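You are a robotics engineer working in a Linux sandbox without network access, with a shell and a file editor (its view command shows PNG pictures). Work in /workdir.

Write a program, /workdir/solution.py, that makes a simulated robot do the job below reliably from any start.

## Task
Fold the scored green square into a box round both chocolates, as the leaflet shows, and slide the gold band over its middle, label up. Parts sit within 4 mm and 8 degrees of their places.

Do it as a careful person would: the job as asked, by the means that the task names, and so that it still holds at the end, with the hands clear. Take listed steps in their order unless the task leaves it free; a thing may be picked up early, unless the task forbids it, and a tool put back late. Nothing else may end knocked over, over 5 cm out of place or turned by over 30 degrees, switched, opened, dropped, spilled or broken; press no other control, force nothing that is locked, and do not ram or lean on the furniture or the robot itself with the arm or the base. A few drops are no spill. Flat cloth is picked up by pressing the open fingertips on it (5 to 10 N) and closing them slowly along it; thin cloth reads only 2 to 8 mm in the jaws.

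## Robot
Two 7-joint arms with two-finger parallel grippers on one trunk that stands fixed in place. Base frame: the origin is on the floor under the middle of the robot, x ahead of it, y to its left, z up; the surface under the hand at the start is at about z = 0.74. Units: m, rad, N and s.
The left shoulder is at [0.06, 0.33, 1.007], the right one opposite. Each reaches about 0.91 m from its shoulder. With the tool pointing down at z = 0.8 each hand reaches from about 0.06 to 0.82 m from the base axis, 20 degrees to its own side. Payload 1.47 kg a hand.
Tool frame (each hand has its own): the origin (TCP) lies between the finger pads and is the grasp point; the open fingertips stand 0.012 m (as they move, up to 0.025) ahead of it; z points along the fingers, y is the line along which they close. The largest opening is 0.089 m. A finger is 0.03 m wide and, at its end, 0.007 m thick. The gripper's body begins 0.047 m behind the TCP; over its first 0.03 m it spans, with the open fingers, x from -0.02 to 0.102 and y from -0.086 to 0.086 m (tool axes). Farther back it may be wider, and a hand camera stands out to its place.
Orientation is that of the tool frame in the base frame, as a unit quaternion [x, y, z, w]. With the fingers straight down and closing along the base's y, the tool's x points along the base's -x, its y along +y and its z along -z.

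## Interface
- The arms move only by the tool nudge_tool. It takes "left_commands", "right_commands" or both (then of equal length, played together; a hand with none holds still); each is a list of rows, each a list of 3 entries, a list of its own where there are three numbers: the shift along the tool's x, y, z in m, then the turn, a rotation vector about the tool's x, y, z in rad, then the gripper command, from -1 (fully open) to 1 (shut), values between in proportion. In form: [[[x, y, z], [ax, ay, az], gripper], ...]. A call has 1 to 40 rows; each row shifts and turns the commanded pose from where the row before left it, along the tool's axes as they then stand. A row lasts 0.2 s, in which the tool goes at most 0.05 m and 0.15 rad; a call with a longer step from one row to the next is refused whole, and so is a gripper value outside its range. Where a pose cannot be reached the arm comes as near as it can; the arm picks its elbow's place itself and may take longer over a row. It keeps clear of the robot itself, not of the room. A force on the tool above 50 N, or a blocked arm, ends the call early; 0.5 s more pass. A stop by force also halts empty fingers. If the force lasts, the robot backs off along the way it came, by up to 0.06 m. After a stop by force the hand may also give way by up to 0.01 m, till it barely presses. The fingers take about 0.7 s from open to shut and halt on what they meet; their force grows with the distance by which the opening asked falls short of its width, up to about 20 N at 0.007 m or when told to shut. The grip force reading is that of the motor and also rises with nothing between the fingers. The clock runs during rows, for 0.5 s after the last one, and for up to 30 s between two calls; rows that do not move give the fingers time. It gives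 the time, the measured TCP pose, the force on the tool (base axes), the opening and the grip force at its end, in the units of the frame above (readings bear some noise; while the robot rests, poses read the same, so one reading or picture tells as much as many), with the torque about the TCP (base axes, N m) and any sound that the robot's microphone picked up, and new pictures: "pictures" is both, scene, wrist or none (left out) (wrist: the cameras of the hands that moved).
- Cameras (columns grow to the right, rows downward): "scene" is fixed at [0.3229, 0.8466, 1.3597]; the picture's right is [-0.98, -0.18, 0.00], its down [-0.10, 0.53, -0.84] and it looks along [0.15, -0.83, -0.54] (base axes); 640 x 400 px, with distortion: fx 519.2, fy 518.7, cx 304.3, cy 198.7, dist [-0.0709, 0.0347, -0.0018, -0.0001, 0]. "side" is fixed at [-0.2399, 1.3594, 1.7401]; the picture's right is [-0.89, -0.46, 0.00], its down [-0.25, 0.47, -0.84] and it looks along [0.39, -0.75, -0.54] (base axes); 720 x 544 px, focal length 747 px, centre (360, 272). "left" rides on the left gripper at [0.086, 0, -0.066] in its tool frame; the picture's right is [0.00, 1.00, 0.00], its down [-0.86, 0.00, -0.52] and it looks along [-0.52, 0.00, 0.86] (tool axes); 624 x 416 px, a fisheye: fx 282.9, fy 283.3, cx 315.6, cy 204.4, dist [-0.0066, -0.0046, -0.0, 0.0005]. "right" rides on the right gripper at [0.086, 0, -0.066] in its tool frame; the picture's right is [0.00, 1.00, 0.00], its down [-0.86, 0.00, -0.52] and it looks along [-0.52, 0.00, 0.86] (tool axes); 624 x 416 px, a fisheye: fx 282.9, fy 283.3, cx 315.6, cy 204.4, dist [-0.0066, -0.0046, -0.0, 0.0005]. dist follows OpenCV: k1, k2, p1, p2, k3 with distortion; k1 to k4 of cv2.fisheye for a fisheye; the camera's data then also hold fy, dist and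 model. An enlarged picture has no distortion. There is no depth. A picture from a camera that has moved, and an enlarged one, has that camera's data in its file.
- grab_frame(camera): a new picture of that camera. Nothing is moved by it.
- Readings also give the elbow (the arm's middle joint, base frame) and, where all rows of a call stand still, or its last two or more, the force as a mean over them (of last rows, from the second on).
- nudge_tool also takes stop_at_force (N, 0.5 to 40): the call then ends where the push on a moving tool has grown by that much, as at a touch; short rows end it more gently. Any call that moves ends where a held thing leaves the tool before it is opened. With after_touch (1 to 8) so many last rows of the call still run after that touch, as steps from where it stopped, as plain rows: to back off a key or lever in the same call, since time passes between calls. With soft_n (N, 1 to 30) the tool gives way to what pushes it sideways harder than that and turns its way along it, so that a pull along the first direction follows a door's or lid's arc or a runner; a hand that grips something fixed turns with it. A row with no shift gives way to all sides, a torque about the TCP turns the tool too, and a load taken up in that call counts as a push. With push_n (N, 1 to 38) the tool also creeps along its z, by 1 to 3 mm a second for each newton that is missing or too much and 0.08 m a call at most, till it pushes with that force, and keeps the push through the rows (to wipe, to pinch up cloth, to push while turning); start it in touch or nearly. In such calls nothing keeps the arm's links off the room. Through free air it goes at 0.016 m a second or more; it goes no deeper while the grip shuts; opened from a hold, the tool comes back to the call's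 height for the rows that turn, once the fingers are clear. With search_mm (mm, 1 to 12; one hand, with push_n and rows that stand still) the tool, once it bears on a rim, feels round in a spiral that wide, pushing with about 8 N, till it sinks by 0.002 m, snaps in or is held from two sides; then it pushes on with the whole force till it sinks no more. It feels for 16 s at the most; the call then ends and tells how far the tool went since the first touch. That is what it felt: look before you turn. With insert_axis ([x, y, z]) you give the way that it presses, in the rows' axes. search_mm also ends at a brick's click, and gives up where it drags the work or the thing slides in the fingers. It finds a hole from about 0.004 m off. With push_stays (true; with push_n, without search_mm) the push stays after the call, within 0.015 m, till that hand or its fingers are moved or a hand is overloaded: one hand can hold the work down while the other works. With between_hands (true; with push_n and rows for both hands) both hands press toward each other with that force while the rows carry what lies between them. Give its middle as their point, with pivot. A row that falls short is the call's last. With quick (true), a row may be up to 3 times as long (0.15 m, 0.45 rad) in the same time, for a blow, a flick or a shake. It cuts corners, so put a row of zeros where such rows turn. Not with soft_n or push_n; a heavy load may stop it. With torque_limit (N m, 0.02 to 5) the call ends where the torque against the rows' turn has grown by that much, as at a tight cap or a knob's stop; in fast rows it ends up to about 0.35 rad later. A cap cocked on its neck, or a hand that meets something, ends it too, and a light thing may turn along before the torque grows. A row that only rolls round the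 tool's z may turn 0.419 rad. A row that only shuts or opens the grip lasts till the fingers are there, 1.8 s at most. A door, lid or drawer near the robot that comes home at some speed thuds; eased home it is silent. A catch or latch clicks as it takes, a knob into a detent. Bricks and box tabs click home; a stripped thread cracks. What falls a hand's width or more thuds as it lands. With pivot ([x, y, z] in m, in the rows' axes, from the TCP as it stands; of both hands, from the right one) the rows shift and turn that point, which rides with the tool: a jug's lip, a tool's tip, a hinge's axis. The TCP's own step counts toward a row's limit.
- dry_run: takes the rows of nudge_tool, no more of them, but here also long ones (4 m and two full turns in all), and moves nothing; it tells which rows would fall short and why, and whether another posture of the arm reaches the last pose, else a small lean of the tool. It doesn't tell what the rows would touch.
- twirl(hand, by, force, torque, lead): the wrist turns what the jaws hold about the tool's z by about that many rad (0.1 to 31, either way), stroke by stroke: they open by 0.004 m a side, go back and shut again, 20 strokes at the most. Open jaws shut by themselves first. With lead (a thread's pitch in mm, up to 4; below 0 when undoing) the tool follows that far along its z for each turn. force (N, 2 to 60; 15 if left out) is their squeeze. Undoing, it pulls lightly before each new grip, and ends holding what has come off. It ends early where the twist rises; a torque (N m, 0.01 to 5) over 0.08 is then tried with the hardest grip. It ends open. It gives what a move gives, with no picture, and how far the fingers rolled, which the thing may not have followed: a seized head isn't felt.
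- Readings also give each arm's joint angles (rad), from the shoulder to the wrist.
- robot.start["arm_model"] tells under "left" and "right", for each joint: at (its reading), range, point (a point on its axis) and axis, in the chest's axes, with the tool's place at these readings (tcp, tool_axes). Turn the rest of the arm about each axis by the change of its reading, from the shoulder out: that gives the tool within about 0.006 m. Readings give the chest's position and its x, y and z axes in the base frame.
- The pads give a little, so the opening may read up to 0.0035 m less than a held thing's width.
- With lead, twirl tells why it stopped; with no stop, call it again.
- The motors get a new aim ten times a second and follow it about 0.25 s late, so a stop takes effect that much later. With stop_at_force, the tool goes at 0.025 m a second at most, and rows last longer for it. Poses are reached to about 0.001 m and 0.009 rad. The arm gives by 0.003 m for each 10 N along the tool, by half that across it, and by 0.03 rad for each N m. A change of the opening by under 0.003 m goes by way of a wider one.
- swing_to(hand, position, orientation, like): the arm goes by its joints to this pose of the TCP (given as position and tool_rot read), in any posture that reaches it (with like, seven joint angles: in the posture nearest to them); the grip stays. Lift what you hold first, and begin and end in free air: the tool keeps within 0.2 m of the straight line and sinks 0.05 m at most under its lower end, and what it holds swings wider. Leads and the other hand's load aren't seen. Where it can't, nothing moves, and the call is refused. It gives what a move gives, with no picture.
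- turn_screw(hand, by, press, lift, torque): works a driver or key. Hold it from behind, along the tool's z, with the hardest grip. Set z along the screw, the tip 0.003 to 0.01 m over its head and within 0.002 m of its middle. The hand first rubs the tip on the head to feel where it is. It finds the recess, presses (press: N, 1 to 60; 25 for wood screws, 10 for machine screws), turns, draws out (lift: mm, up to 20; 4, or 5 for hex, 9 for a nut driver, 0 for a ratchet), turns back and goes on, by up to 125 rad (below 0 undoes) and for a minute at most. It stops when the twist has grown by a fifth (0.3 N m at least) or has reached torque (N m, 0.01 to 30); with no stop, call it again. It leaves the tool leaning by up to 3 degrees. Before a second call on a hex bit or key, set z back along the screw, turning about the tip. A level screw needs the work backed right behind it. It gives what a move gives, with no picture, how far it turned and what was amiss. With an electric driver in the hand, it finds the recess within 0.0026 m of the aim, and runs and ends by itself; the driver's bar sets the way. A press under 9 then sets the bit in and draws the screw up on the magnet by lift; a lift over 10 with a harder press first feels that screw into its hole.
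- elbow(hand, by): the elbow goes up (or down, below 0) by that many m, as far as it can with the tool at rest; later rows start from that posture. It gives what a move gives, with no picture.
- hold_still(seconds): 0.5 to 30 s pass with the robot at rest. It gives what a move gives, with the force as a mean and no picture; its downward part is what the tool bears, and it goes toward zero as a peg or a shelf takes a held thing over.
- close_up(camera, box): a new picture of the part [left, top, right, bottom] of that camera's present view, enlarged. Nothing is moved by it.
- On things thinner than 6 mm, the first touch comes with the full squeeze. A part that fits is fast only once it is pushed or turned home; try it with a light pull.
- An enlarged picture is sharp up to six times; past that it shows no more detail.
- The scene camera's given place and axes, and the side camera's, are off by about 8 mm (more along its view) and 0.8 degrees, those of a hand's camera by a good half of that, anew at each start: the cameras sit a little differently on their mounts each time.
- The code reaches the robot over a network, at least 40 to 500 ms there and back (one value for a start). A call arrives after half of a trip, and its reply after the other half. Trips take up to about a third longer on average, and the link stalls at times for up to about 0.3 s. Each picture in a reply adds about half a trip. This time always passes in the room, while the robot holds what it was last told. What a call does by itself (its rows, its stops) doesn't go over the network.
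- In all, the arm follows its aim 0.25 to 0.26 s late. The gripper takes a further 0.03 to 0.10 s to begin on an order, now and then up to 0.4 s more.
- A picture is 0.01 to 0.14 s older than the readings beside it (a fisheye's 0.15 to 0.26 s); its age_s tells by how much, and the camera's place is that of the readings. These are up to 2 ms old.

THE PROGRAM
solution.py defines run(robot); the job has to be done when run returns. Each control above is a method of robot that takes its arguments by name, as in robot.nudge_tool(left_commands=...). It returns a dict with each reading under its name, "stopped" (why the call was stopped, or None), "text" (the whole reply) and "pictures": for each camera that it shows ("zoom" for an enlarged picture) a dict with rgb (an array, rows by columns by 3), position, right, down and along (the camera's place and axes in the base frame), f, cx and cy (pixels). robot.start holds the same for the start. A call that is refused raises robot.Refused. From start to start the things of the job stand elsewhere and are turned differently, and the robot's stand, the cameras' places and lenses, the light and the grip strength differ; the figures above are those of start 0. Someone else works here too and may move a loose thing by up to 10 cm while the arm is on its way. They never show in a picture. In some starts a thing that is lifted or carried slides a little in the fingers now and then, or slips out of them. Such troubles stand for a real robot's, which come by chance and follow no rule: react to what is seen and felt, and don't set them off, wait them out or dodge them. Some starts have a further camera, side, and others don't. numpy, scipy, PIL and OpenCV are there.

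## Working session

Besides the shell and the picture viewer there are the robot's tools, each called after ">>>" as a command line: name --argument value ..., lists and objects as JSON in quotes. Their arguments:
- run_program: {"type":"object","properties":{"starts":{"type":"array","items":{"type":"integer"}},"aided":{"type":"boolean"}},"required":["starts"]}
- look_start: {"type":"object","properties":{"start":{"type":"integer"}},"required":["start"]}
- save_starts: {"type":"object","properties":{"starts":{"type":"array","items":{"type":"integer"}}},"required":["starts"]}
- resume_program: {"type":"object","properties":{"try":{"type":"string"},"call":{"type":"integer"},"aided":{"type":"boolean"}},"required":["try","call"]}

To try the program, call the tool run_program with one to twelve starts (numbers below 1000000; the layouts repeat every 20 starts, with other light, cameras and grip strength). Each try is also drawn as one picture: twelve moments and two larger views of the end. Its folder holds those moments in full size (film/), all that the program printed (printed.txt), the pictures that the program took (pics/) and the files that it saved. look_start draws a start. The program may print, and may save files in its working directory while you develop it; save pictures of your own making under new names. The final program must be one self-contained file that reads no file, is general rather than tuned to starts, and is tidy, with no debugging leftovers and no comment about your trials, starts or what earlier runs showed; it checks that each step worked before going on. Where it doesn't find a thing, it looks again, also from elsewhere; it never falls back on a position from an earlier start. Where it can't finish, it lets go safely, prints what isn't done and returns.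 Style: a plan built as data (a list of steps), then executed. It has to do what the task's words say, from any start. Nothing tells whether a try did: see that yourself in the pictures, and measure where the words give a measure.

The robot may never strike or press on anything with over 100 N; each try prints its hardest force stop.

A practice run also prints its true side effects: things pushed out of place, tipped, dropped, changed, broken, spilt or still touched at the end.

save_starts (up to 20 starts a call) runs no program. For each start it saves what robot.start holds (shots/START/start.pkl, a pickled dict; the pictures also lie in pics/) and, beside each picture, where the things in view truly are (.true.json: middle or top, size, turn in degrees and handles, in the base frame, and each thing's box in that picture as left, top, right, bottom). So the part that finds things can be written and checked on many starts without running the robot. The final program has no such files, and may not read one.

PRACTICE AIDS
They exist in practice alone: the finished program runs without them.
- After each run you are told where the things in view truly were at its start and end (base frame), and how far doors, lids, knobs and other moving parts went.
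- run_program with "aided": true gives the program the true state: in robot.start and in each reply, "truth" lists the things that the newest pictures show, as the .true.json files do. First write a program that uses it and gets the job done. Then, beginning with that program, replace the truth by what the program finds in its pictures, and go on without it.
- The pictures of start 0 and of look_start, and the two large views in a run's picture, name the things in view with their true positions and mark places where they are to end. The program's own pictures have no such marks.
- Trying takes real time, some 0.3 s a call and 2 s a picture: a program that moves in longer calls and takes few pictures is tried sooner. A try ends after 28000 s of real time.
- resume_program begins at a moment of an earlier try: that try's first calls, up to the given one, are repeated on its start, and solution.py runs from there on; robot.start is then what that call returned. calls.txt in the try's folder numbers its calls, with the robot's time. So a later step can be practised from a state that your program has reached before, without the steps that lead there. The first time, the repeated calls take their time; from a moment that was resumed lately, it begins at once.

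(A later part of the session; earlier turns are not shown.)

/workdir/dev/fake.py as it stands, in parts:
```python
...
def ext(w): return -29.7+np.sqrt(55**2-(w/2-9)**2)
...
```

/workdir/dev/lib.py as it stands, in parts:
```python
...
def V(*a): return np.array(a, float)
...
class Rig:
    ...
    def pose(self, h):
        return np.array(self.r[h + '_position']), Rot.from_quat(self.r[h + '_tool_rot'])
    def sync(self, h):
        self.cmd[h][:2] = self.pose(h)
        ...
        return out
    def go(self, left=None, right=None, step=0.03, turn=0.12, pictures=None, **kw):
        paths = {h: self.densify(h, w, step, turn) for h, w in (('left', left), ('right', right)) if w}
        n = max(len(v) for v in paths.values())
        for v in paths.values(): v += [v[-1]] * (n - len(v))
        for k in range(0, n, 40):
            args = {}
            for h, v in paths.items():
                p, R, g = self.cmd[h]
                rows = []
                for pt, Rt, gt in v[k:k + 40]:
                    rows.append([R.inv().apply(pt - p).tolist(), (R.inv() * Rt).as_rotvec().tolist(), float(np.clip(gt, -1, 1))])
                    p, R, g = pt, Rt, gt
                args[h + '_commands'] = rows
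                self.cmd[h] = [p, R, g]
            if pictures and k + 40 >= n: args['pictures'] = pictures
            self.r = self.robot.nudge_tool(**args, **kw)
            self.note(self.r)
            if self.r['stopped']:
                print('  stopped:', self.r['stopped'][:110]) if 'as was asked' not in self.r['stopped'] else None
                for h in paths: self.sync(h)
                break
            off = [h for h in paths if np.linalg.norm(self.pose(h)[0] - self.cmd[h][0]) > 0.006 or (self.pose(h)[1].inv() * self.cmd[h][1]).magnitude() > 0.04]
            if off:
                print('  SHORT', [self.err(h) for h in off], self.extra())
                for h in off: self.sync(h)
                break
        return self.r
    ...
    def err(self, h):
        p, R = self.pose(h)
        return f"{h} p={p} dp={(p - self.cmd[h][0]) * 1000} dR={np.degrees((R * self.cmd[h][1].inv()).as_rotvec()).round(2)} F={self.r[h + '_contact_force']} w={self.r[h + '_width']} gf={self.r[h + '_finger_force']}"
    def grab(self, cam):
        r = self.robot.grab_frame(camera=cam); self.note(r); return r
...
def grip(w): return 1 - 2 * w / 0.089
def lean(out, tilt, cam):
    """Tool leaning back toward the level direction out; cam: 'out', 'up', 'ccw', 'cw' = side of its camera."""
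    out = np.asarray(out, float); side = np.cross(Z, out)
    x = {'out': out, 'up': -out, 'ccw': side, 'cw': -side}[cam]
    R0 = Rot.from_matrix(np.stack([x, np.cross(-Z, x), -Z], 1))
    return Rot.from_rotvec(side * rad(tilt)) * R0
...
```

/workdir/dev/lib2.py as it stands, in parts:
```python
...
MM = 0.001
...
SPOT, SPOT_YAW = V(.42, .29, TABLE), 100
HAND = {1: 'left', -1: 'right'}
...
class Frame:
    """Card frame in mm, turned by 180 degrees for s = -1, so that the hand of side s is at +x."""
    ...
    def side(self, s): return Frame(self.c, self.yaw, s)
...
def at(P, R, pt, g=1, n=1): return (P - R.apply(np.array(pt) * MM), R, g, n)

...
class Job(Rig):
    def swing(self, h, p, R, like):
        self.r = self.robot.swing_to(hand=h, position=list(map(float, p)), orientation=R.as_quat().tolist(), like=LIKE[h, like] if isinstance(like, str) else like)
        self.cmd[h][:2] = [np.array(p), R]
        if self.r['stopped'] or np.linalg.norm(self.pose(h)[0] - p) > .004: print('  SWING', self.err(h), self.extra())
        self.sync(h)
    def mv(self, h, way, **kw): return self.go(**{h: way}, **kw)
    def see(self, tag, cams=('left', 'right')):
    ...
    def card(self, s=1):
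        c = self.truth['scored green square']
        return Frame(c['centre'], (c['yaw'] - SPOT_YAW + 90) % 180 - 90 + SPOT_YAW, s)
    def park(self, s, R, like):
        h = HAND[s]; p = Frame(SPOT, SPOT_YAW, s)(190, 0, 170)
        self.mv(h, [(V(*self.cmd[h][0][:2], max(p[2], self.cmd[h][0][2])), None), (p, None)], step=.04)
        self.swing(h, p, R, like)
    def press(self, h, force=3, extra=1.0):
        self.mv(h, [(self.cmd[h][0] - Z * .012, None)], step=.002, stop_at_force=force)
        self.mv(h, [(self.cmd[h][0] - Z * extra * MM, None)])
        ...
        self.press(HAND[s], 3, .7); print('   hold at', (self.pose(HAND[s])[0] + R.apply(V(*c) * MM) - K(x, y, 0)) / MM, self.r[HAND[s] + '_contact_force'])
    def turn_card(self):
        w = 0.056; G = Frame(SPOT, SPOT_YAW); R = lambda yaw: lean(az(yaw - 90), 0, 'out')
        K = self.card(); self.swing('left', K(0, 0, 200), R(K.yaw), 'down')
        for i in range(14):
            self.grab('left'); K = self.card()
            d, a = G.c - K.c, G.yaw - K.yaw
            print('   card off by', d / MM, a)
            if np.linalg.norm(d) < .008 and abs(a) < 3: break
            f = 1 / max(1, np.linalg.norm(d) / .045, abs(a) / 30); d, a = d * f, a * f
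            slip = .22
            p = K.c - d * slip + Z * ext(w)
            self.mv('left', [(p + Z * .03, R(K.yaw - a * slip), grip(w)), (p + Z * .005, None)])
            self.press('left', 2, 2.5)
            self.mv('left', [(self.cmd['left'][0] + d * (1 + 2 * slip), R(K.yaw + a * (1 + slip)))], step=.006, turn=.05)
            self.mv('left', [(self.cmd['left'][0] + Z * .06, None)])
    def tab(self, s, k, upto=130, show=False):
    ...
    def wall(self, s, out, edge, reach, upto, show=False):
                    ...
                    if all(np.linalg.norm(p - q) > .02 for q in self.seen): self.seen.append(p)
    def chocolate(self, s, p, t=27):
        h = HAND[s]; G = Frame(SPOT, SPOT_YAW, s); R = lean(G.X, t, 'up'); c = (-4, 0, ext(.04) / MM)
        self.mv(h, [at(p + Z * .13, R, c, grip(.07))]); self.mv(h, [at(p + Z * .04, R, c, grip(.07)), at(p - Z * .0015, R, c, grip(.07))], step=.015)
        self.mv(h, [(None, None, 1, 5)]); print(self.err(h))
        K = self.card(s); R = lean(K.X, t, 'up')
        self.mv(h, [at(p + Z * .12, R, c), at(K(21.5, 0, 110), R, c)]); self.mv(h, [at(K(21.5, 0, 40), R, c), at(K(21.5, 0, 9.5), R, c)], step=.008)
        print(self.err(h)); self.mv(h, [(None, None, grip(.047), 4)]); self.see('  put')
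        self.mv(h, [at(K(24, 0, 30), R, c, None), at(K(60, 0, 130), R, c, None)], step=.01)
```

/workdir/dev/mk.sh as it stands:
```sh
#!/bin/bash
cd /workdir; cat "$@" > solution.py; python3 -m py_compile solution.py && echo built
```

```bash
cd /workdir; cut -c1-230 runs/014_start9/printed.txt | head -30
```

```text
start           22   ?  22  22 |  9   9 | 16  16 |  9   9 | 16  16 | [0.418, 0.191, 0.741] 173 t0 F[[1.1, 0.0, 0.2], [0.2, -0.8, 0.0]]
   card off by [ 2. 99.  0.] -73.0
  stopped: stopped in row 2 (left hand): the held thing left the tool; the commanded pose is now the measured one
   card off by [-6. 55.  0.] -41.0
   card off by [-7. 15.  0.] -10.0
  stopped: stopped in row 2 (left hand): the held thing left the tool; the commanded pose is now the measured one
   card off by [-2.  2.  0.] -1.0
turned          22  22  22  22 |  9   9 | 16  16 |  9   9 | 16  16 | [0.422, 0.288, 0.741] 101 t0 F[[-0.3, -1.4, -0.2], [1.4, 0.7, 0.8]]
   hold at [-2.2057 -0.9168  0.9158] [0.1, -0.1, 2.8]
held            22  22  22  22 |  9   9 | 16  16 |  9   9 | 16  16 | [0.422, 0.288, 0.741] 101 t0 F[[-0.3, -0.2, -0.6], [0.1, -0.1, 2.8]]
tabs            66  69  22  22 |  8   9 | 16  16 |  9   9 | 16  16 | [0.422, 0.288, 0.741] 101 t0 F[[0.9, 0.9, -0.5], [0.6, 0.6, 3.1]]
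   hold at [0.1057 0.2168 0.8158] [-0.7, -0.6, 0.2]
tabs            66  69  70  68 |  8   8 | 16  16 |  9   9 | 16  16 | [0.422, 0.288, 0.741] 100 t0 F[[1.0, 0.0, 2.1], [0.0, -0.3, 0.3]]
short           66  69  70  68 |  8  51 | 16  18 |  7   7 | 16  16 | [0.422, 0.288, 0.741] 100 t0 F[[-0.5, 0.8, 1.8], [-0.4, -0.2, -0.2]]
   hold at [0.3739 0.9547 0.9986] [0.2, -0.2, -0.5]
held            66  69  70  68 |  8  50 | 16  18 |  7   7 | 16  16 | [0.422, 0.288, 0.741] 100 t0 F[[-0.9, 0.9, 0.9], [0.2, -0.2, -0.5]]
short           66  69  70  68 | 16  46 | 18  18 |  8   8 | 16  16 | [0.428, 0.257, 0.741] 99 t0 F[[-0.4, -0.2, -0.6], [-0.1, -0.1, 0.5]]
   hold at [ 0.7817 -1.3214  0.9817] [0.9, 0.2, 1.4]
held            66  69  70  68 | 16  46 | 18  18 |  8   8 | 16  16 | [0.429, 0.258, 0.741] 99 t0 F[[-0.1, -0.7, 0.1], [0.9, 0.2, 1.4]]
long            66  74  70  78 | 16  40 | 18  18 |  8  70 | 16  11 | [0.427, 0.259, 0.741] 102 t0 F[[-0.6, -0.5, 0.8], [0.2, 0.8, 2.5]]
   hold at [0.8651 0.082  0.8817] [-1.2, 0.6, 2.8]
held            66  74  70  78 | 16  40 | 18  18 |  8  70 | 16  11 | [0.427, 0.258, 0.741] 102 t0 F[[-1.2, 0.6, 2.8], [0.3, -0.2, 1.1]]
long            75  74  80  78 | 15  39 | 18  18 | 72  70 |  4  11 | [0.429, 0.258, 0.741] 104 t0 F[[0.5, -0.5, 4.3], [0.2, -1.2, -0.1]]
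walls           75  74  80  78 | 15  39 | 18  18 | 72  70 |  4  11 | [0.429, 0.258, 0.741] 104 t0 F[[0.1, -0.7, -0.7], [0.1, 0.1, 0.5]]
[array([ 0.64 , -0.218,  0.749]), array([ 0.608, -0.099,  0.749])]
right p=[ 0.6431 -0.2239  0.7731] dp=[1.812  1.4048 2.2317] dR=[-0.13 -0.19  0.14] F=[-1.8, -0.5, 2.3] w=0.0325 gf=25.8
right p=[0.4372 0.2286 0.7742] dp=[ 1.2042 -1.3415  1.3317] dR=[-0.11 -0.22  0.07] F=[-0.2, 0.0, -0.4] w=0.0316 gf=23.7
  put           75  74  80  78 | 15  39 | 18  18 | 71  69 |  4  11 | [0.429, 0.258, 0.74] 104 t0 F[[0.4, -0.1, 0.5], [-0.6, 0.1, 0.0]]
choc            75  74  80  78 | 15  39 | 18  18 | 71  69 |  4  11 | [0.429, 0.258, 0.74] 104 t0 F[[0.4, 0.6, 0.3], [-1.1, 1.0, -0.4]]
left p=[ 0.609  -0.0911  0.7723] dp=[2.288  0.5952 1.4317] dR=[-0.05 -0.45 -0.05] F=[0.4, -0.3, 2.1] w=0.03 gf=23.4
```

```bash
cd /workdir; python3 - <<'E'
s=open('/workdir/dev/lib2.py').read()
a=s.index("    def press"); b=s.index("    def turn_card")
s=s[:a]+'''    def press(self, h, force):
        for i in range(8):
            self.mv(h, [(None, None, None, 3)]); f = self.r[h + '_contact_force'][2]
            if f > force * .8: break
            self.mv(h, [(self.cmd[h][0] - Z * min(1.5, (force - f) * .35) * MM, None)])
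    def hold(self, s, x, y, t=47):
        K = self.card(s); R = lean(K.X, t, 'up'); c = (-15, 0, 24.6); h = HAND[s]
        self.mv(h, [at(K(x + 30, y, 90), R, c), at(K(x, y, 40), R, c), at(K(x, y, 8), R, c)])
        self.mv(h, [at(K(x, y, -.3), R, c)], step=.003); self.press(h, 5)
        print('   hold at', (self.pose(h)[0] + R.apply(V(*c) * MM) - K(x, y, 0)) / MM, (self.cmd[h][0] + R.apply(V(*c) * MM) - K(x, y, 0)) / MM, self.r[h + '_contact_force'])
'''+s[b:]
s=s.replace("(p + Z * .005, None)])\n            self.press('left', 2, 2.5)","(p + Z * .005, None)])\n            self.mv('left', [(p - Z * .0005, None)], step=.003); self.press('left', 6)")
s=s.replace("def chocolate(self, s, p, t=27)","def chocolate(self, s, p, w, t=27)").replace("self.mv(h, [(None, None, 1, 5)]); print(self.err(h))","self.mv(h, [(None, None, grip(.046), 2), (None, None, grip(w), 4), (None, None, None, 3)]); print(self.err(h)); self.grab(h)")
s=s.replace("self.mv(h, [at(p + Z * .12, R, c), at(K(21.5, 0, 110), R, c)]); self.mv(h, [at(K(21.5, 0, 40), R, c), at(K(21.5, 0, 9.5), R, c)], step=.008)","self.mv(h, [at(p + Z * .12, R, c, None), at(K(21.5, 0, 110), R, c, None)]); self.mv(h, [at(K(21.5, 0, 40), R, c, None), at(K(21.5, 0, 9.5), R, c, None)], step=.008)")
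s=s.replace("at(p - Z * .0015, R, c, grip(.07))","at(p - Z * .0005, R, c, grip(.07))")
s+='''
class Count:
    def __init__(self, robot, n): self.robot, self.n, self.start, self.Refused = robot, n, robot.start, robot.Refused
    def __getattr__(self, k):
        def f(**kw):
            self.n += 1; return getattr(self.robot, k)(**kw)
        return f
def play(robot, steps, first=None, last=None, n0=0):
    g = Job(Count(robot, n0)); on = first is None
    if first: g.see('resumed')
    for name, f in steps:
        on = on or name == first
        if on: print(f'== {name} after call {g.robot.n}'); f(g); g.see(name)
        if name == last: break
G = Frame(SPOT, SPOT_YAW)
def as_holder(g, s, t=47): g.park(s, lean(G.X * s, t, 'up'), 'hold')
def s_start(g):
    g.swing('right', G.side(-1)(300, 0, 220), lean(-G.X, 47, 'up'), 'hold'); g.see('start'); g.turn_card()
def s_tabs1(g): g.park(1, lean(G.X, 0, 'out'), 'end'); g.hold(-1, 24, 0, 53); g.tab(1, 1); g.tab(1, -1)
def s_tabs2(g): as_holder(g, 1); g.park(-1, lean(-G.X, 0, 'out'), 'end'); g.hold(1, 24, 0, 53); g.tab(-1, 1); g.tab(-1, -1)
def s_short1(g): g.wall(-1, 'end', 45, 53.5, 98)
def s_short2(g): as_holder(g, -1); g.park(1, lean(G.X, 20, 'out'), 'end'); g.hold(-1, 4, 0, 45); g.wall(1, 'end', 45, 53.5, 98)
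def s_long1(g): g.park(1, lean(-G.Y, 20, 'out'), 'side'); g.mv('right', [(g.cmd['right'][0] + Z * .02, None)]); g.hold(-1, 12, -16, 42); g.wall(1, 'side', 32, 65, 140)
def s_long2(g): as_holder(g, 1); g.park(-1, lean(G.Y, 20, 'out'), 'side'); g.hold(1, 12, -16, 42); g.wall(-1, 'side', 32, 65, 140)
def s_chocs(g):
    as_holder(g, -1, 27); as_holder(g, 1, 27); C = [V(.64, -.218, .749), V(.608, -.099, .749)]
    g.chocolate(-1, C[0], .038); g.mv('right', [(V(.42, -.2, .95), None)]); g.chocolate(1, C[1], .0365)
    g.mv('right', [(G(-130, 0, 130), lean(-G.X, 50, 'up'))]); g.grab('right'); print([(t['centre'], t['tilt']) for k, t in g.fresh.items() if 'choc' in k])
STEPS = [(f.__name__[2:], f) for f in (s_start, s_tabs1, s_tabs2, s_short1, s_short2, s_long1, s_long2, s_chocs)]
'''
open('/workdir/dev/lib2.py','w').write(s)
s=open('/workdir/dev/lib.py').read()
s=s.replace("""            if self.r['stopped']:
""","""            if self.r['stopped'] and 'held thing left' in self.r['stopped'] and retry:
                print('  (held thing left)')
                ends = {h: [tuple(v[-1])] for h, v in paths.items()}
                for h in paths: self.sync(h)
                return self.go(**ends, step=step, turn=turn, retry=False, **kw)
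            if self.r['stopped']:
""").replace("pictures=None, **kw):","pictures=None, retry=True, **kw):")
open('/workdir/dev/lib.py','w').write(s)
E
echo "
def run(robot): play(robot, STEPS)" > dev/e8.py; dev/mk.sh dev/lib.py dev/lib2.py dev/e8.py
```

```text
built
```

>>> run_program --starts '[9]' --aided true

```text
start 9: the program ran to its end; ended at 305 s after 160 calls; force stops 0; side effects: none; picture: runs/015_start9/film.png
truly, at the start (base frame, m): scored green square middle [0.418, 0.191, 0.741], turned 173.0 degrees; gold paper band middle [0.534, 0.031, 0.758], turned 35.0 degrees; round chocolate middle [0.64, -0.218, 0.749], turned -166.0 degrees; round chocolate middle [0.608, -0.099, 0.749], turned -47.0 degrees; swap trimmings board middle [0.439, -0.156, 0.743], turned -89.0 degrees; scored green square back point middle [0.409, 0.118, 0.751], turned to 16.0 degrees (shut 90.0, open 0.0); scored green square left back tab middle [0.468, 0.146, 0.746], turned to 22.0 degrees (shut 90.0, open 0.0); scored green square back wall middle [0.413, 0.145, 0.743], turned to 9.0 degrees (shut 90.0, open 0.0); scored green square left point middle [0.498, 0.181, 0.749], turned to 16.0 degrees (shut 90.0, open 0.0); scored green square left wall middle [0.475, 0.184, 0.743], turned to 8.9 degrees (shut 90.0, open 0.0); scored green square left front tab middle [0.477, 0.223, 0.746], turned to 22.0 degrees (shut 90.0, open 0.0); scored green square right back tab middle [0.358, 0.159, 0.746], turned to 22.0 degrees (shut 90.0, open 0.0); scored green square front point middle [0.426, 0.263, 0.751], turned to 16.0 degrees (shut 86.0, open 0.0); scored green square front wall middle [0.423, 0.236, 0.743], turned to 9.0 degrees (shut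 90.0, open 0.0); scored green square right wall middle [0.36, 0.197, 0.743], turned to 8.9 degrees (shut 90.0, open 0.0); scored green square right point middle [0.337, 0.2, 0.749], turned to 16.0 degrees (shut 90.0, open 0.0)
truly, at the end (base frame, m): scored green square middle [0.42, 0.29, 0.74], turned 101.0 degrees; gold paper band middle [0.534, 0.031, 0.758], turned 35.0 degrees; round chocolate middle [0.639, -0.218, 0.749], turned -165.0 degrees; round chocolate middle [0.416, 0.31, 0.75], turned -45.0 degrees; scored green square left point middle [0.434, 0.219, 0.766], turned to 17.9 degrees (shut 90.0, open 0.0); scored green square right point middle [0.406, 0.36, 0.767], turned to 18.0 degrees (shut 90.0, open 0.0); scored green square left wall middle [0.43, 0.236, 0.749], turned to 38.8 degrees (shut 90.0, open 0.0); scored green square front point middle [0.469, 0.3, 0.779], turned to 3.7 degrees (shut 86.0, open 0.0); scored green square back point middle [0.37, 0.28, 0.779], turned to -1.4 degrees (shut 90.0, open 0.0); scored green square left back tab middle [0.398, 0.236, 0.754], turned to 82.2 degrees (shut 90.0, open 0.0); scored green square right front tab middle [0.442, 0.343, 0.754], turned to 77.0 degrees (shut 90.0, open 0.0); scored green square left front tab middle [0.46, 0.249, 0.754], turned to 79.9 degrees (shut 90.0, open 0.0); scored green square right back tab middle [0.379, 0.33, 0.754], turned to 79.0 degrees (shut 90.0, open 0.0); scored green square right wall middle [0.409, 0.344, 0.749], turned to 39.4 degrees (shut 90.0, open 0.0); scored green square front wall middle [0.457, 0.297, 0.753], turned to 62.8 degrees (shut 90.0, open 0.0); scored green square back wall middle [0.382, 0.282, 0.753], turned to 64.3 degrees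 (shut 90.0, open 0.0)
truly, parts that move: scored green square back point turns from 90 (shut) to 0 (open) degrees: 16 at the start, -11.2 to 21 on the way, -1.4 at the end; scored green square left back tab turns from 90 (shut) to 0 (open) degrees: 22 at the start, 22 to 145.4 on the way, 82.2 at the end; scored green square back wall turns from 90 (shut) to 0 (open) degrees: 9 at the start, 3.1 to 135.1 on the way, 64.3 at the end; scored green square left point turns from 90 (shut) to 0 (open) degrees: 16 at the start, 16 to 20 on the way, 17.9 at the end; scored green square left wall turns from 90 (shut) to 0 (open) degrees: 8.9 at the start, 2.7 to 94.7 on the way, 38.8 at the end; scored green square left front tab turns from 90 (shut) to 0 (open) degrees: 22 at the start, 22 to 141 on the way, 79.9 at the end; scored green square right back tab turns from 90 (shut) to 0 (open) degrees: 22 at the start, 22 to 145.5 on the way, 79 at the end; scored green square front point turns from 86 (shut) to 0 (open) degrees: 16 at the start, -4 to 20.6 on the way, 3.7 at the end
.0
   card off by [-6. 14.  0.] -12.0
   card off by [0. 2. 0.] 1.0
start           22  22  22  22 | 10   9 | 16  16 |  9   9 | 16  16 | [0.42, 0.288, 0.741] 99 t0 F[[0.4, -0.1, 0.2], [0.5, 0.6, -0.3]]
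== tabs1 after call 32
   hold at [0.4844 0.893  0.9158] [ 0.     0.    -1.805] [-1.6, -0.6, 4.1]
tabs1           69  72  22  22 |  8   9 | 16  16 |  9   9 | 16  16 | [0.421, 0.289, 0.741] 99 t0 F[[0.0, 0.1, -0.5], [-0.7, -1.0, 4.9]]
== tabs2 after call 51
   hold at [0.0156 1.107  0.6158] [ 0.   0.  -0.3] [-2.4, -1.0, 7.9]
tabs2           69  72  72  71 |  8   7 | 16  16 |  9   9 | 16  16 | [0.422, 0.289, 0.741] 99 t0 F[[-1.1, -0.5, 7.5], [-0.6, 0.7, 1.0]]
== short1 after call 68
short1          69  72  72  71 |  8  50 | 16  18 |  7   7 | 16  16 | [0.422, 0.289, 0.741] 99 t0 F[[0.1, 0.4, 7.5], [-0.2, -0.3, -0.4]]
== short2 after call 75
   hold at [0.1123 0.4554 0.6986] [ 0.     0.    -2.365] [-0.5, -0.1, 4.7]
short2          69  72  72  70 | 51  50 | 18  18 |  8   8 | 16  16 | [0.422, 0.29, 0.741] 99 t0 F[[-0.4, -0.4, 1.0], [-0.5, -0.2, 4.4]]
== long1 after call 95
   hold at [0.4946 0.0032 0.7817] [ 0.   0.  -2.4] [-0.3, -0.7, 4.3]
long1           68  80  72  80 | 40  39 | 18  18 |  8  72 | 16   4 | [0.419, 0.29, 0.741] 101 t0 F[[0.5, 0.5, -1.4], [-0.1, -0.1, 4.2]]
== long2 after call 114
   hold at [ 0.5975 -0.4483  0.7817] [ 0.     0.    -1.035] [-2.9, 0.5, 6.6]
long2           81  80  82  80 | 39  39 | 18  18 | 74  72 | -1   4 | [0.421, 0.29, 0.741] 101 t0 F[[0.3, -0.5, 4.7], [1.1, 0.4, 0.1]]
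== chocs after call 130
  (held thing left)
right p=[ 0.6415 -0.2251  0.7719] dp=[0.212  0.2048 0.0317] dR=[-0.08  0.09  0.04] F=[-0.4, 0.4, 0.4] w=0.0375 gf=0.7
right p=[0.4263 0.2609 0.772 ] dp=[ 0.2877 -0.8145 -0.8683] dR=[-0.22  0.11 -0.04] F=[-0.3, 0.4, -0.5] w=0.0375 gf=0.0
  put           81  80  82  80 | 39  39 | 18  18 | 70  68 | -1   4 | [0.42, 0.29, 0.741] 101 t0 F[[0.3, -0.7, 0.7], [-0.2, -0.4, -0.3]]
left p=[ 0.6051 -0.0917  0.7717] dp=[-1.612  -0.0048 -0.1683] dR=[-0.1   0.21 -0.04] F=[0.1, 0.1, 0.4] w=0.0378 gf=6.0
left p=[0.4144 0.3177 0.7733] dp=[-0.0823 -0.6862  0.4317] dR=[-0.2  -0.08  0.2 ] F=[-0.5, -0.3, 0.0] w=0.0378 gf=6.6
  put           79  77  82  80 | 39  39 | 18  18 | 64  63 | -1   4 | [0.42, 0.29, 0.74] 101 t0 F[[-0.3, 0.4, -0.6], [0.0, -0.5, -0.1]]
[([0.639, -0.218, 0.749], 0), ([0.416, 0.31, 0.75], 0)]
chocs           79  77  82  80 | 39  39 | 18  18 | 64  63 | -1   4 | [0.42, 0.29, 0.74] 101 t0 F[[-0.1, 0.5, 0.6], [0.9, -0.1, 0.0]]
```

```bash
cd /workdir; cut -c1-200 runs/015_start9/printed.txt | head -24; tail -1 runs/015_start9/calls.txt
```

```text
== start after call 0
start           22   ?  22  22 |  9   9 | 16  16 |  9   9 | 16  16 | [0.418, 0.191, 0.741] 173 t0 F[[1.0, 0.0, 0.2], [0.0, -0.8, -0.2]]
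   card off by [ 2. 99.  0.] -73.0
  (held thing left)
   card off by [-5. 57.  0.] -42.0
   card off by [-6. 14.  0.] -12.0
   card off by [0. 2. 0.] 1.0
start           22  22  22  22 | 10   9 | 16  16 |  9   9 | 16  16 | [0.42, 0.288, 0.741] 99 t0 F[[0.4, -0.1, 0.2], [0.5, 0.6, -0.3]]
== tabs1 after call 32
   hold at [0.4844 0.893  0.9158] [ 0.     0.    -1.805] [-1.6, -0.6, 4.1]
tabs1           69  72  22  22 |  8   9 | 16  16 |  9   9 | 16  16 | [0.421, 0.289, 0.741] 99 t0 F[[0.0, 0.1, -0.5], [-0.7, -1.0, 4.9]]
== tabs2 after call 51
   hold at [0.0156 1.107  0.6158] [ 0.   0.  -0.3] [-2.4, -1.0, 7.9]
tabs2           69  72  72  71 |  8   7 | 16  16 |  9   9 | 16  16 | [0.422, 0.289, 0.741] 99 t0 F[[-1.1, -0.5, 7.5], [-0.6, 0.7, 1.0]]
== short1 after call 68
short1          69  72  72  71 |  8  50 | 16  18 |  7   7 | 16  16 | [0.422, 0.289, 0.741] 99 t0 F[[0.1, 0.4, 7.5], [-0.2, -0.3, -0.4]]
== short2 after call 75
   hold at [0.1123 0.4554 0.6986] [ 0.     0.    -2.365] [-0.5, -0.1, 4.7]
short2          69  72  72  70 | 51  50 | 18  18 |  8   8 | 16  16 | [0.422, 0.29, 0.741] 99 t0 F[[-0.4, -0.4, 1.0], [-0.5, -0.2, 4.4]]
== long1 after call 95
   hold at [0.4946 0.0032 0.7817] [ 0.   0.  -2.4] [-0.3, -0.7, 4.3]
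long1           68  80  72  80 | 40  39 | 18  18 |  8  72 | 16   4 | [0.419, 0.29, 0.741] 101 t0 F[[0.5, 0.5, -1.4], [-0.1, -0.1, 4.2]]
== long2 after call 114
   hold at [ 0.5975 -0.4483  0.7817] [ 0.     0.    -1.035] [-2.9, 0.5, 6.6]
160 304.9 s grab_frame
```

```bash
cd /workdir; ls runs/015_start9/pics | grep png | tail -14; tail -32 runs/015_start9/calls.txt | tr '\n' ';'; cat dev/mont.py
```

```text
118_right.png
139_left.png
140_right.png
158_left.png
159_right.png
170_right.png
174_left.png
175_right.png
182_left.png
187_left.png
188_right.png
191_right.png
192_left.png
193_right.png
129 239.4 s grab_frame;130 239.6 s grab_frame;131 242.6 s nudge_tool;132 245.6 s swing_to;133 248.7 s nudge_tool;134 250.6 s swing_to;135 254.0 s nudge_tool;136 256.4 s nudge_tool;137 259.5 s nudge_tool;138 260.3 s nudge_tool;139 260.4 s grab_frame;140 265.6 s nudge_tool;141 268.8 s nudge_tool;142 270.2 s nudge_tool;143 270.3 s grab_frame;144 270.4 s grab_frame;145 273.9 s nudge_tool;146 277.4 s nudge_tool;147 282.2 s nudge_tool;148 284.6 s nudge_tool;149 287.8 s nudge_tool;150 287.9 s grab_frame;151 292.7 s nudge_tool;152 295.9 s nudge_tool;153 297.7 s nudge_tool;154 297.8 s grab_frame;155 297.9 s grab_frame;156 301.3 s nudge_tool;157 304.5 s nudge_tool;158 304.6 s grab_frame;159 304.7 s grab_frame;160 304.9 s grab_frame;import sys,glob
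from PIL import Image, ImageDraw
def mont(fs,out,cols=4,w=480,rot=0):
    ims=[Image.open(f).convert('RGB') for f in fs]
    h=max(int(i.height*w/i.width) for i in ims)
    rows=(len(ims)+cols-1)//cols
    W=Image.new('RGB',(w*min(cols,len(ims)),h*rows))
    for k,(i,f) in enumerate(zip(ims,fs)):
        i=i.resize((w,int(i.height*w/i.width)),Image.LANCZOS).rotate(rot)
        d=ImageDraw.Draw(i); d.text((3,3),f.split('/')[-1][:-4],fill=(255,255,0))
        W.paste(i,((k%cols)*w,(k//cols)*h))
    W.save(out)
if __name__=='__main__':
    cols=int(sys.argv[1]); w=int(sys.argv[2])
    mont(sys.argv[3:],'/workdir/dev/m.png',cols,w)
```

View /workdir/runs/015_start9/film.png

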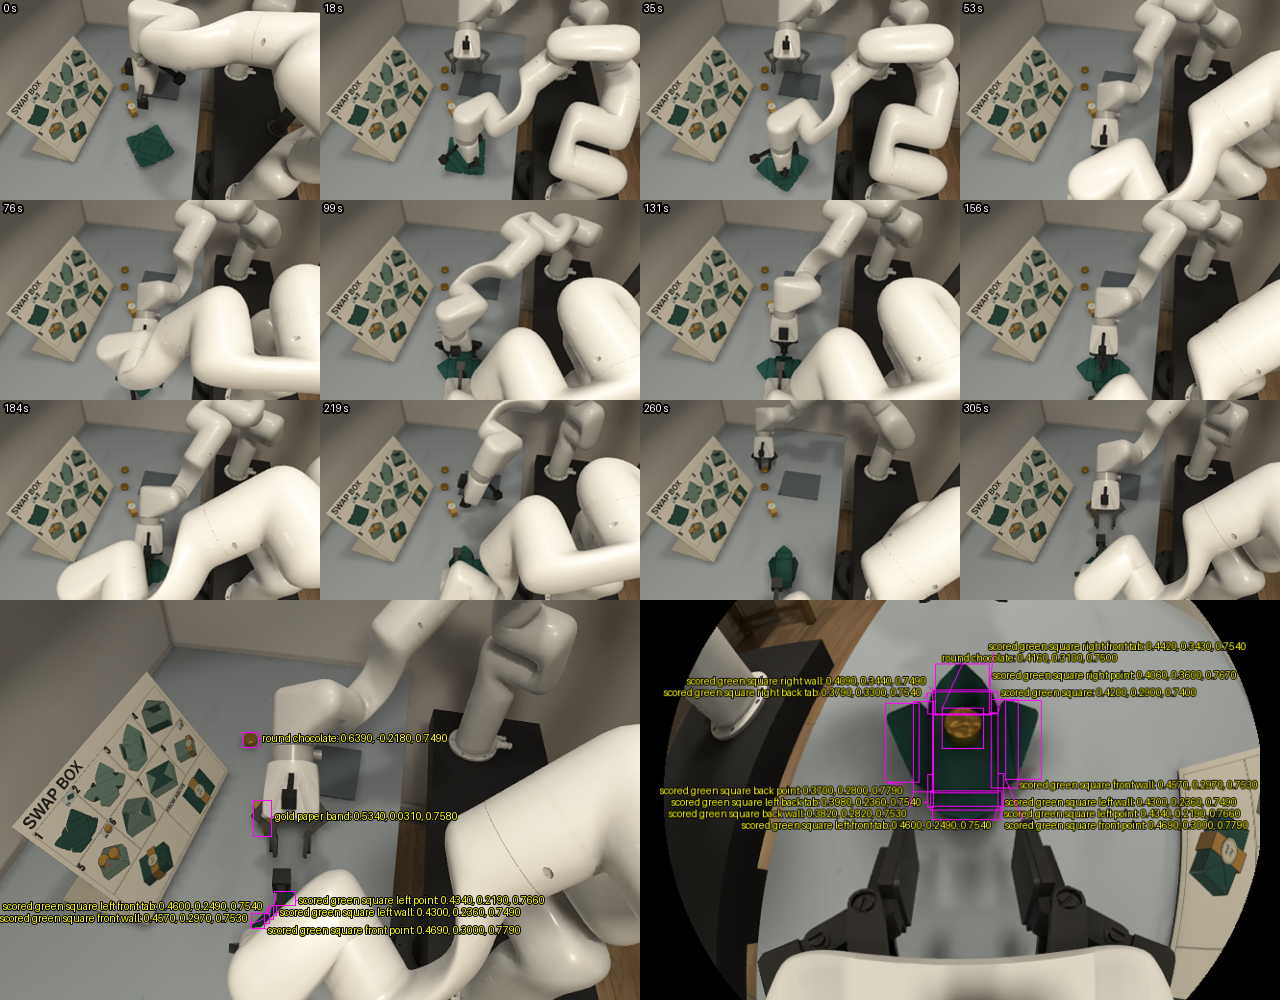

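```bash
cd /workdir; cat > dev/lib3.py <<'E'

def squeeze(g, h, w, force):
    for i in range(6):
        g.mv(h, [(None, None, grip(w), 4), (None, None, None, 3)]); f = g.r[h + '_finger_force']
        print('   squeeze', w, g.r[h + '_width'], f)
        if f > force * .6: break
        w -= .0015
def chocolate(g, s, p, t=36):
    h = HAND[s]; R = lean(G.X * s, t, 'up'); c = (-6, 0, ext(.038) / MM)
    g.mv(h, [at(p + Z * .13, R, c, grip(.07))]); g.mv(h, [at(p + Z * .04, R, c, None), at(p - Z * .001, R, c, None)], step=.015)
    g.mv(h, [(None, None, grip(.046), 2)]); squeeze(g, h, .0365, 5)
    K = g.card(s); R = lean(K.X, t, 'up')
    g.mv(h, [at(p + Z * .12, R, c, None), at(K(45, 0, 110), R, c, None)]); g.mv(h, [at(K(32, 0, 45), R, c, None), at(K(21.5, 0, 22), R, c, None), at(K(21.5, 0, 9.3), R, c, None)], step=.008)
    g.see('  down'); g.mv(h, [(None, None, grip(.042), 4)]); g.see('  put')
    g.mv(h, [at(K(26, 0, 24), R, c, None), at(K(75, 0, 130), R, c, None)], step=.01)
def s_chocs(g):
    as_holder(g, -1, 27); as_holder(g, 1, 27); C = [V(.64, -.218, .749), V(.608, -.099, .749)]
    chocolate(g, -1, C[0]); g.mv('right', [(V(.42, -.2, .95), None)]); chocolate(g, 1, C[1])
    g.mv('left', [(G(130, 0, 130), lean(G.X, 50, 'up'))]); g.mv('right', [(G(-130, 0, 130), lean(-G.X, 50, 'up'))]); g.grab('right'); print([(t['centre'], t['tilt']) for k, t in g.fresh.items() if 'choc' in k])
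def clamp(g, s, w):
    h = HAND[s]; K = g.card(s); R = lean(K.X, 52, 'up'); c = (0, 0, ext(.064) / MM)
    g.mv(h, [at(K(110, 0, 90), R, c, -1), at(K(62, 0, 34), R, c, -1)]); g.mv(h, [at(K(33, 0, 19), R, c, -1)], step=.006)
    g.mv(h, [(None, None, grip(w), 8), (None, None, None, 2)]); print(g.err(h))
def unclamp(g, s):
    h = HAND[s]; K = g.card(s)
    g.mv(h, [(None, None, -1, 5)]); g.mv(h, [(g.cmd[h][0] + K.X * .03 + Z * .02, None), (g.cmd[h][0] + K.X * .09 + Z * .07, None)], step=.015)
def shut_end(g, s, w):
    h = HAND[s]; K = g.card(s); P = lambda x, z, t, n=1: at(K(x, 0, z), lean(K.X, t, 'up'), (-15, 0, 24.6), 1, n)
    g.mv(h, [P(125, 70, 35), P(118, 3, 35)]); g.mv(h, [P(70, 3, 35)], step=.005); g.see('  wall in')
    g.mv(h, [P(69, 17, 38), P(56, 19, 45)], step=.003); g.see('  point 1')
    g.mv(h, [P(46, 29, 45), P(36, 31, 45), P(27, 28, 45)], step=.003); g.see('  point 2')
    g.mv(HAND[-s], [(None, None, grip(w), 5), (None, None, None, 5)]); g.see('  clamped'); print(g.err(HAND[-s]))
    g.mv(h, [P(30, 40, 45), P(45, 70, 45)], step=.006); g.mv(h, [P(110, 90, 45)])
def s_end1(g): clamp(g, -1, .066); g.see('  clamp'); shut_end(g, 1, .055)
def s_end2(g): clamp(g, 1, .060); g.see('  clamp'); unclamp(g, -1); g.see('  handed'); shut_end(g, -1, .055)
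def long_point(g, k, z=26.8):
    h = 'right'; K = g.card(-1); P = lambda y, z, n=1: at(K(15, y * k, z), lean(K.X, 52, 'up'), (-15, 0, 24.6), 1, n)
    g.mv(h, [P(58, 85), P(55, 36)]); g.mv(h, [P(30, 36), P(22, 34)], step=.004); g.see('  half')
    g.mv(h, [P(16, 30), P(15, z), P(15, z, 10)], step=.002); g.see('  down')
    g.mv(h, [P(18, 32), P(28, 40), P(45, 60), P(45, 90)], step=.006)
def s_pt1(g): long_point(g, -1)
def s_pt2(g): long_point(g, 1); g.mv('right', [(G(-110, 0, 110), None)])
STEPS = STEPS[:-1] + [(f.__name__[2:], f) for f in (s_chocs, s_end1, s_end2, s_pt1, s_pt2)]
E
echo "
def run(robot): play(robot, STEPS, 'chocs', None, 130)" > dev/e8.py; dev/mk.sh dev/lib.py dev/lib2.py dev/lib3.py dev/e8.py; python3 dev/fake.py | grep -E "CLOSE|Err|line"
```

```text
built
   CLOSE ['f:237', 'park:167', 'as_holder:247'] gap -41 ('body', 'wrist', 7) low 203 ('knuck', 'right')
   CLOSE ['f:237', 'park:167', 'as_holder:247'] gap -16 ('f-', 'cam', 1) low 203 ('knuck', 'left')
```

>>> resume_program --try "015_start9" --call 130 --aided true

```text
start 9: the program ran to its end; ended at 390 s after 105 calls; force stops 0; side effects: none; picture: runs/016_start9/film.png
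truly, at the start (base frame, m): scored green square middle [0.418, 0.191, 0.741], turned 173.0 degrees; gold paper band middle [0.534, 0.031, 0.758], turned 35.0 degrees; round chocolate middle [0.64, -0.218, 0.749], turned -166.0 degrees; round chocolate middle [0.608, -0.099, 0.749], turned -47.0 degrees; swap trimmings board middle [0.439, -0.156, 0.743], turned -89.0 degrees; scored green square back point middle [0.409, 0.118, 0.751], turned to 16.0 degrees (shut 90.0, open 0.0); scored green square left back tab middle [0.468, 0.146, 0.746], turned to 22.0 degrees (shut 90.0, open 0.0); scored green square back wall middle [0.413, 0.145, 0.743], turned to 9.0 degrees (shut 90.0, open 0.0); scored green square left point middle [0.498, 0.181, 0.749], turned to 16.0 degrees (shut 90.0, open 0.0); scored green square left wall middle [0.475, 0.184, 0.743], turned to 8.9 degrees (shut 90.0, open 0.0); scored green square left front tab middle [0.477, 0.223, 0.746], turned to 22.0 degrees (shut 90.0, open 0.0); scored green square right back tab middle [0.358, 0.159, 0.746], turned to 22.0 degrees (shut 90.0, open 0.0); scored green square front point middle [0.426, 0.263, 0.751], turned to 16.0 degrees (shut 86.0, open 0.0); scored green square front wall middle [0.423, 0.236, 0.743], turned to 9.0 degrees (shut 90.0, open 0.0); scored green square right wall middle [0.36, 0.197, 0.743], turned to 8.9 degrees (shut 90.0, open 0.0); scored green square right point middle [0.337, 0.2, 0.749], turned to 16.0 degrees (shut 90.0, open 0.0)
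truly, at the end (base frame, m): scored green square middle [0.41, 0.234, 0.741], turned 129.0 degrees; gold paper band middle [0.534, 0.031, 0.758], turned 35.0 degrees; round chocolate middle [0.424, 0.219, 0.75], turned -136.0 degrees; round chocolate middle [0.396, 0.252, 0.75], turned -17.0 degrees; scored green square back wall middle [0.375, 0.205, 0.742], turned to 7.9 degrees (shut 90.0, open 0.0); scored green square front wall middle [0.445, 0.263, 0.742], turned to 5.0 degrees (shut 90.0, open 0.0); scored green square right wall middle [0.373, 0.279, 0.742], turned to 5.0 degrees (shut 90.0, open 0.0); scored green square right back tab middle [0.345, 0.253, 0.745], turned to 22.0 degrees (shut 90.0, open 0.0); scored green square right front tab middle [0.404, 0.302, 0.745], turned to 22.0 degrees (shut 90.0, open 0.0); scored green square left wall middle [0.447, 0.19, 0.742], turned to 4.7 degrees (shut 90.0, open 0.0); scored green square right point middle [0.358, 0.298, 0.747], turned to 13.8 degrees (shut 90.0, open 0.0); scored green square back point middle [0.353, 0.188, 0.75], turned to 16.0 degrees (shut 90.0, open 0.0); scored green square front point middle [0.467, 0.281, 0.748], turned to 14.3 degrees (shut 86.0, open 0.0); scored green square left back tab middle [0.415, 0.167, 0.744], turned to 14.4 degrees (shut 90.0, open 0.0); scored green square left front tab middle [0.475, 0.216, 0.744], turned to 15.5 degrees (shut 90.0, open 0.0); scored green square left point middle [0.462, 0.171, 0.746], turned to 13.9 degrees (shut 90.0, open 0.0)
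truly, parts that move: scored green square back point turns from 90 (shut) to 0 (open) degrees: 16 at the start, 16 to 16 on the way, 16 at the end; scored green square left back tab turns from 90 (shut) to 0 (open) degrees: 22 at the start, 11.9 to 22 on the way, 14.4 at the end; scored green square back wall turns from 90 (shut) to 0 (open) degrees: 9 at the start, 6.3 to 9 on the way, 7.9 at the end; scored green square left point turns from 90 (shut) to 0 (open) degrees: 16 at the start, 10.4 to 16 on the way, 13.9 at the end; scored green square left wall turns from 90 (shut) to 0 (open) degrees: 8.9 at the start, -0 to 9.3 on the way, 4.7 at the end; scored green square left front tab turns from 90 (shut) to 0 (open) degrees: 22 at the start, 10.8 to 22 on the way, 15.5 at the end; scored green square right back tab turns from 90 (shut) to 0 (open) degrees: 22 at the start, 22 to 22 on the way, 22 at the end; scored green square front point turns from 86 (shut) to 0 (open) degrees: 16 at the start, 14.1 to 16 on the way, 14.3 at the end
1] 130 t0 F[[0.5, 0.7, -0.2], [0.1, -0.3, 0.1]]
  clamped       22  22  14  16 |  5   6 | 14  16 |  8   5 | 16  14 | [0.435, 0.205, 0.741] 130 t0 F[[0.6, -0.3, 0.1], [0.5, 0.3, -0.1]]
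right p=[0.444  0.1956 0.7705] dp=[-0.124   0.5544 -0.9733] dR=[0.07 0.26 0.11] F=[0.5, 0.3, -0.1] w=0.0546 gf=0.1
end1            22  22  14  16 |  5   6 | 14  16 |  8   5 | 16  14 | [0.435, 0.205, 0.741] 130 t0 F[[0.6, 0.1, 1.4], [-0.2, 0.1, 0.8]]
== end2 after call 188
left p=[0.4037 0.2419 0.77  ] dp=[ 0.1742 -0.6094 -1.4733] dR=[-0.11  0.17 -0.15] F=[-0.3, -0.5, 0.3] w=0.0596 gf=0.0
  clamp         22  22  14  16 |  5   6 | 14  16 |  8   5 | 16  14 | [0.435, 0.205, 0.741] 130 t0 F[[-0.3, -0.5, 0.3], [0.4, -0.1, -0.2]]
  handed        22  22  14  16 |  5   6 | 14  16 |  8   5 | 16  14 | [0.435, 0.205, 0.741] 130 t0 F[[0.9, 0.9, -0.4], [-0.8, 0.4, -0.3]]
  wall in       22  22  14  16 |  5  -0 | 14  10 |  8   5 | 16  14 | [0.41, 0.234, 0.741] 129 t0 F[[0.3, 0.1, -0.2], [-0.6, 0.1, 0.1]]
  point 1       22  22  14  16 |  5   5 | 14  14 |  8   5 | 16  14 | [0.41, 0.234, 0.741] 129 t0 F[[0.3, 0.0, -0.7], [0.9, 0.3, 0.3]]
  point 2       22  22  14  16 |  5   5 | 14  14 |  8   5 | 16  14 | [0.41, 0.234, 0.741] 129 t0 F[[0.7, 0.1, 0.7], [0.1, -0.8, -0.1]]
  clamped       22  22  14  16 |  5   5 | 14  14 |  8   5 | 16  14 | [0.41, 0.234, 0.741] 129 t0 F[[-0.3, 0.4, 0.3], [-0.5, -0.3, 0.2]]
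left p=[0.4037 0.2419 0.77  ] dp=[ 0.1742 -0.6094 -1.4733] dR=[-0.11  0.17 -0.15] F=[-0.3, 0.4, 0.3] w=0.0552 gf=0.1
end2            22  22  14  16 |  5   5 | 14  14 |  8   5 | 16  14 | [0.41, 0.234, 0.741] 129 t0 F[[0.3, 0.8, 0.2], [-0.1, 0.7, -0.3]]
== pt1 after call 214
  half          22  22  14  16 |  5   5 | 14  14 |  8   5 | 16  14 | [0.41, 0.234, 0.741] 129 t0 F[[0.3, -0.1, 0.0], [-0.5, 0.8, -0.5]]
  down          22  22  14  16 |  5   5 | 14  14 |  8   5 | 16  14 | [0.41, 0.234, 0.741] 129 t0 F[[0.2, -0.4, -0.1], [0.4, 0.2, 0.0]]
pt1             22  22  14  16 |  5   5 | 14  14 |  8   5 | 16  14 | [0.41, 0.234, 0.741] 129 t0 F[[0.9, -0.5, -0.1], [0.6, -0.1, 0.3]]
== pt2 after call 224
  half          22  22  14  16 |  5   5 | 14  14 |  8   5 | 16  14 | [0.41, 0.234, 0.741] 129 t0 F[[0.1, 0.4, 0.4], [0.4, 0.3, 0.5]]
  down          22  22  14  16 |  5   5 | 14  14 |  8   5 | 16  14 | [0.41, 0.234, 0.741] 129 t0 F[[-0.3, 0.2, -0.3], [-0.6, 0.3, -0.4]]
pt2             22  22  14  16 |  5   5 | 14  14 |  8   5 | 16  14 | [0.41, 0.234, 0.741] 129 t0 F[[-0.7, -0.2, -0.1], [0.1, 0.2, -1.1]]
```

```bash
cd /workdir; cut -c1-170 runs/016*/printed.txt
```

```text
resumed         22  22  14  15 |  7   6 | 17  16 |  8   4 | 16  14 | [0.413, 0.232, 0.743] 130 t4 F[[0.8, 0.7, 2.5], [-0.2, 0.1, 0.1]]
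== chocs after call 132
   squeeze 0.0365 0.0385 8.1
  down          22  22  14  16 |  7   6 | 17  16 |  8   5 | 16  14 | [0.412, 0.232, 0.74] 131 t0 F[[0.4, 0.4, 0.2], [-0.1, -0.7, 2.0]]
  put           22  22  14  16 |  7   6 | 17  16 |  8   5 | 16  14 | [0.412, 0.232, 0.741] 131 t0 F[[-0.1, -1.4, -0.2], [-0.4, 0.4, 0.1]]
   squeeze 0.0365 0.0381 5.4
  down          22  22  14  16 |  7   6 | 17  16 |  8   5 | 16  14 | [0.412, 0.232, 0.74] 131 t0 F[[-1.2, 0.0, 1.3], [-0.7, -0.9, -0.1]]
  put           22  22  14  16 |  7   6 | 17  16 |  8   5 | 16  14 | [0.412, 0.232, 0.741] 131 t0 F[[0.6, 0.3, 0.2], [0.1, 0.4, 0.9]]
[([0.426, 0.216, 0.75], 0), ([0.397, 0.248, 0.75], 0)]
chocs           22  22  14  16 |  7   6 | 17  16 |  8   5 | 16  14 | [0.412, 0.232, 0.741] 131 t0 F[[0.0, -0.8, -0.4], [0.4, -0.2, 0.5]]
== end1 after call 166
right p=[0.444  0.1958 0.7701] dp=[-0.124   0.7544 -1.3733] dR=[0.07 0.26 0.11] F=[1.1, 0.7, -0.6] w=0.0654 gf=0.1
  clamp         22  22  14  16 |  7   6 | 17  16 |  8   5 | 16  14 | [0.412, 0.232, 0.741] 131 t0 F[[-1.0, -0.1, 0.0], [1.1, 0.7, -0.6]]
  wall in       22  22  14  16 | -0   6 | 10  16 |  8   5 | 16  14 | [0.435, 0.205, 0.741] 130 t0 F[[-0.4, -0.1, -0.4], [0.9, -0.9, -0.3]]
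  point 1       22  22  14  16 |  5   6 | 14  16 |  8   5 | 16  14 | [0.435, 0.205, 0.741] 130 t0 F[[-0.7, -0.9, 0.4], [-0.2, 0.5, 0.0]]
  point 2       22  22  14  16 |  5   6 | 14  16 |  8   5 | 16  14 | [0.435, 0.205, 0.741] 130 t0 F[[0.5, 0.7, -0.2], [0.1, -0.3, 0.1]]
  clamped       22  22  14  16 |  5   6 | 14  16 |  8   5 | 16  14 | [0.435, 0.205, 0.741] 130 t0 F[[0.6, -0.3, 0.1], [0.5, 0.3, -0.1]]
right p=[0.444  0.1956 0.7705] dp=[-0.124   0.5544 -0.9733] dR=[0.07 0.26 0.11] F=[0.5, 0.3, -0.1] w=0.0546 gf=0.1
end1            22  22  14  16 |  5   6 | 14  16 |  8   5 | 16  14 | [0.435, 0.205, 0.741] 130 t0 F[[0.6, 0.1, 1.4], [-0.2, 0.1, 0.8]]
== end2 after call 188
left p=[0.4037 0.2419 0.77  ] dp=[ 0.1742 -0.6094 -1.4733] dR=[-0.11  0.17 -0.15] F=[-0.3, -0.5, 0.3] w=0.0596 gf=0.0
  clamp         22  22  14  16 |  5   6 | 14  16 |  8   5 | 16  14 | [0.435, 0.205, 0.741] 130 t0 F[[-0.3, -0.5, 0.3], [0.4, -0.1, -0.2]]
  handed        22  22  14  16 |  5   6 | 14  16 |  8   5 | 16  14 | [0.435, 0.205, 0.741] 130 t0 F[[0.9, 0.9, -0.4], [-0.8, 0.4, -0.3]]
  wall in       22  22  14  16 |  5  -0 | 14  10 |  8   5 | 16  14 | [0.41, 0.234, 0.741] 129 t0 F[[0.3, 0.1, -0.2], [-0.6, 0.1, 0.1]]
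  point 1       22  22  14  16 |  5   5 | 14  14 |  8   5 | 16  14 | [0.41, 0.234, 0.741] 129 t0 F[[0.3, 0.0, -0.7], [0.9, 0.3, 0.3]]
  point 2       22  22  14  16 |  5   5 | 14  14 |  8   5 | 16  14 | [0.41, 0.234, 0.741] 129 t0 F[[0.7, 0.1, 0.7], [0.1, -0.8, -0.1]]
  clamped       22  22  14  16 |  5   5 | 14  14 |  8   5 | 16  14 | [0.41, 0.234, 0.741] 129 t0 F[[-0.3, 0.4, 0.3], [-0.5, -0.3, 0.2]]
left p=[0.4037 0.2419 0.77  ] dp=[ 0.1742 -0.6094 -1.4733] dR=[-0.11  0.17 -0.15] F=[-0.3, 0.4, 0.3] w=0.0552 gf=0.1
end2            22  22  14  16 |  5   5 | 14  14 |  8   5 | 16  14 | [0.41, 0.234, 0.741] 129 t0 F[[0.3, 0.8, 0.2], [-0.1, 0.7, -0.3]]
== pt1 after call 214
  half          22  22  14  16 |  5   5 | 14  14 |  8   5 | 16  14 | [0.41, 0.234, 0.741] 129 t0 F[[0.3, -0.1, 0.0], [-0.5, 0.8, -0.5]]
  down          22  22  14  16 |  5   5 | 14  14 |  8   5 | 16  14 | [0.41, 0.234, 0.741] 129 t0 F[[0.2, -0.4, -0.1], [0.4, 0.2, 0.0]]
pt1             22  22  14  16 |  5   5 | 14  14 |  8   5 | 16  14 | [0.41, 0.234, 0.741] 129 t0 F[[0.9, -0.5, -0.1], [0.6, -0.1, 0.3]]
== pt2 after call 224
  half          22  22  14  16 |  5   5 | 14  14 |  8   5 | 16  14 | [0.41, 0.234, 0.741] 129 t0 F[[0.1, 0.4, 0.4], [0.4, 0.3, 0.5]]
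  down          22  22  14  16 |  5   5 | 14  14 |  8   5 | 16  14 | [0.41, 0.234, 0.741] 129 t0 F[[-0.3, 0.2, -0.3], [-0.6, 0.3, -0.4]]
pt2             22  22  14  16 |  5   5 | 14  14 |  8   5 | 16  14 | [0.41, 0.234, 0.741] 129 t0 F[[-0.7, -0.2, -0.1], [0.1, 0.2, -1.1]]
```

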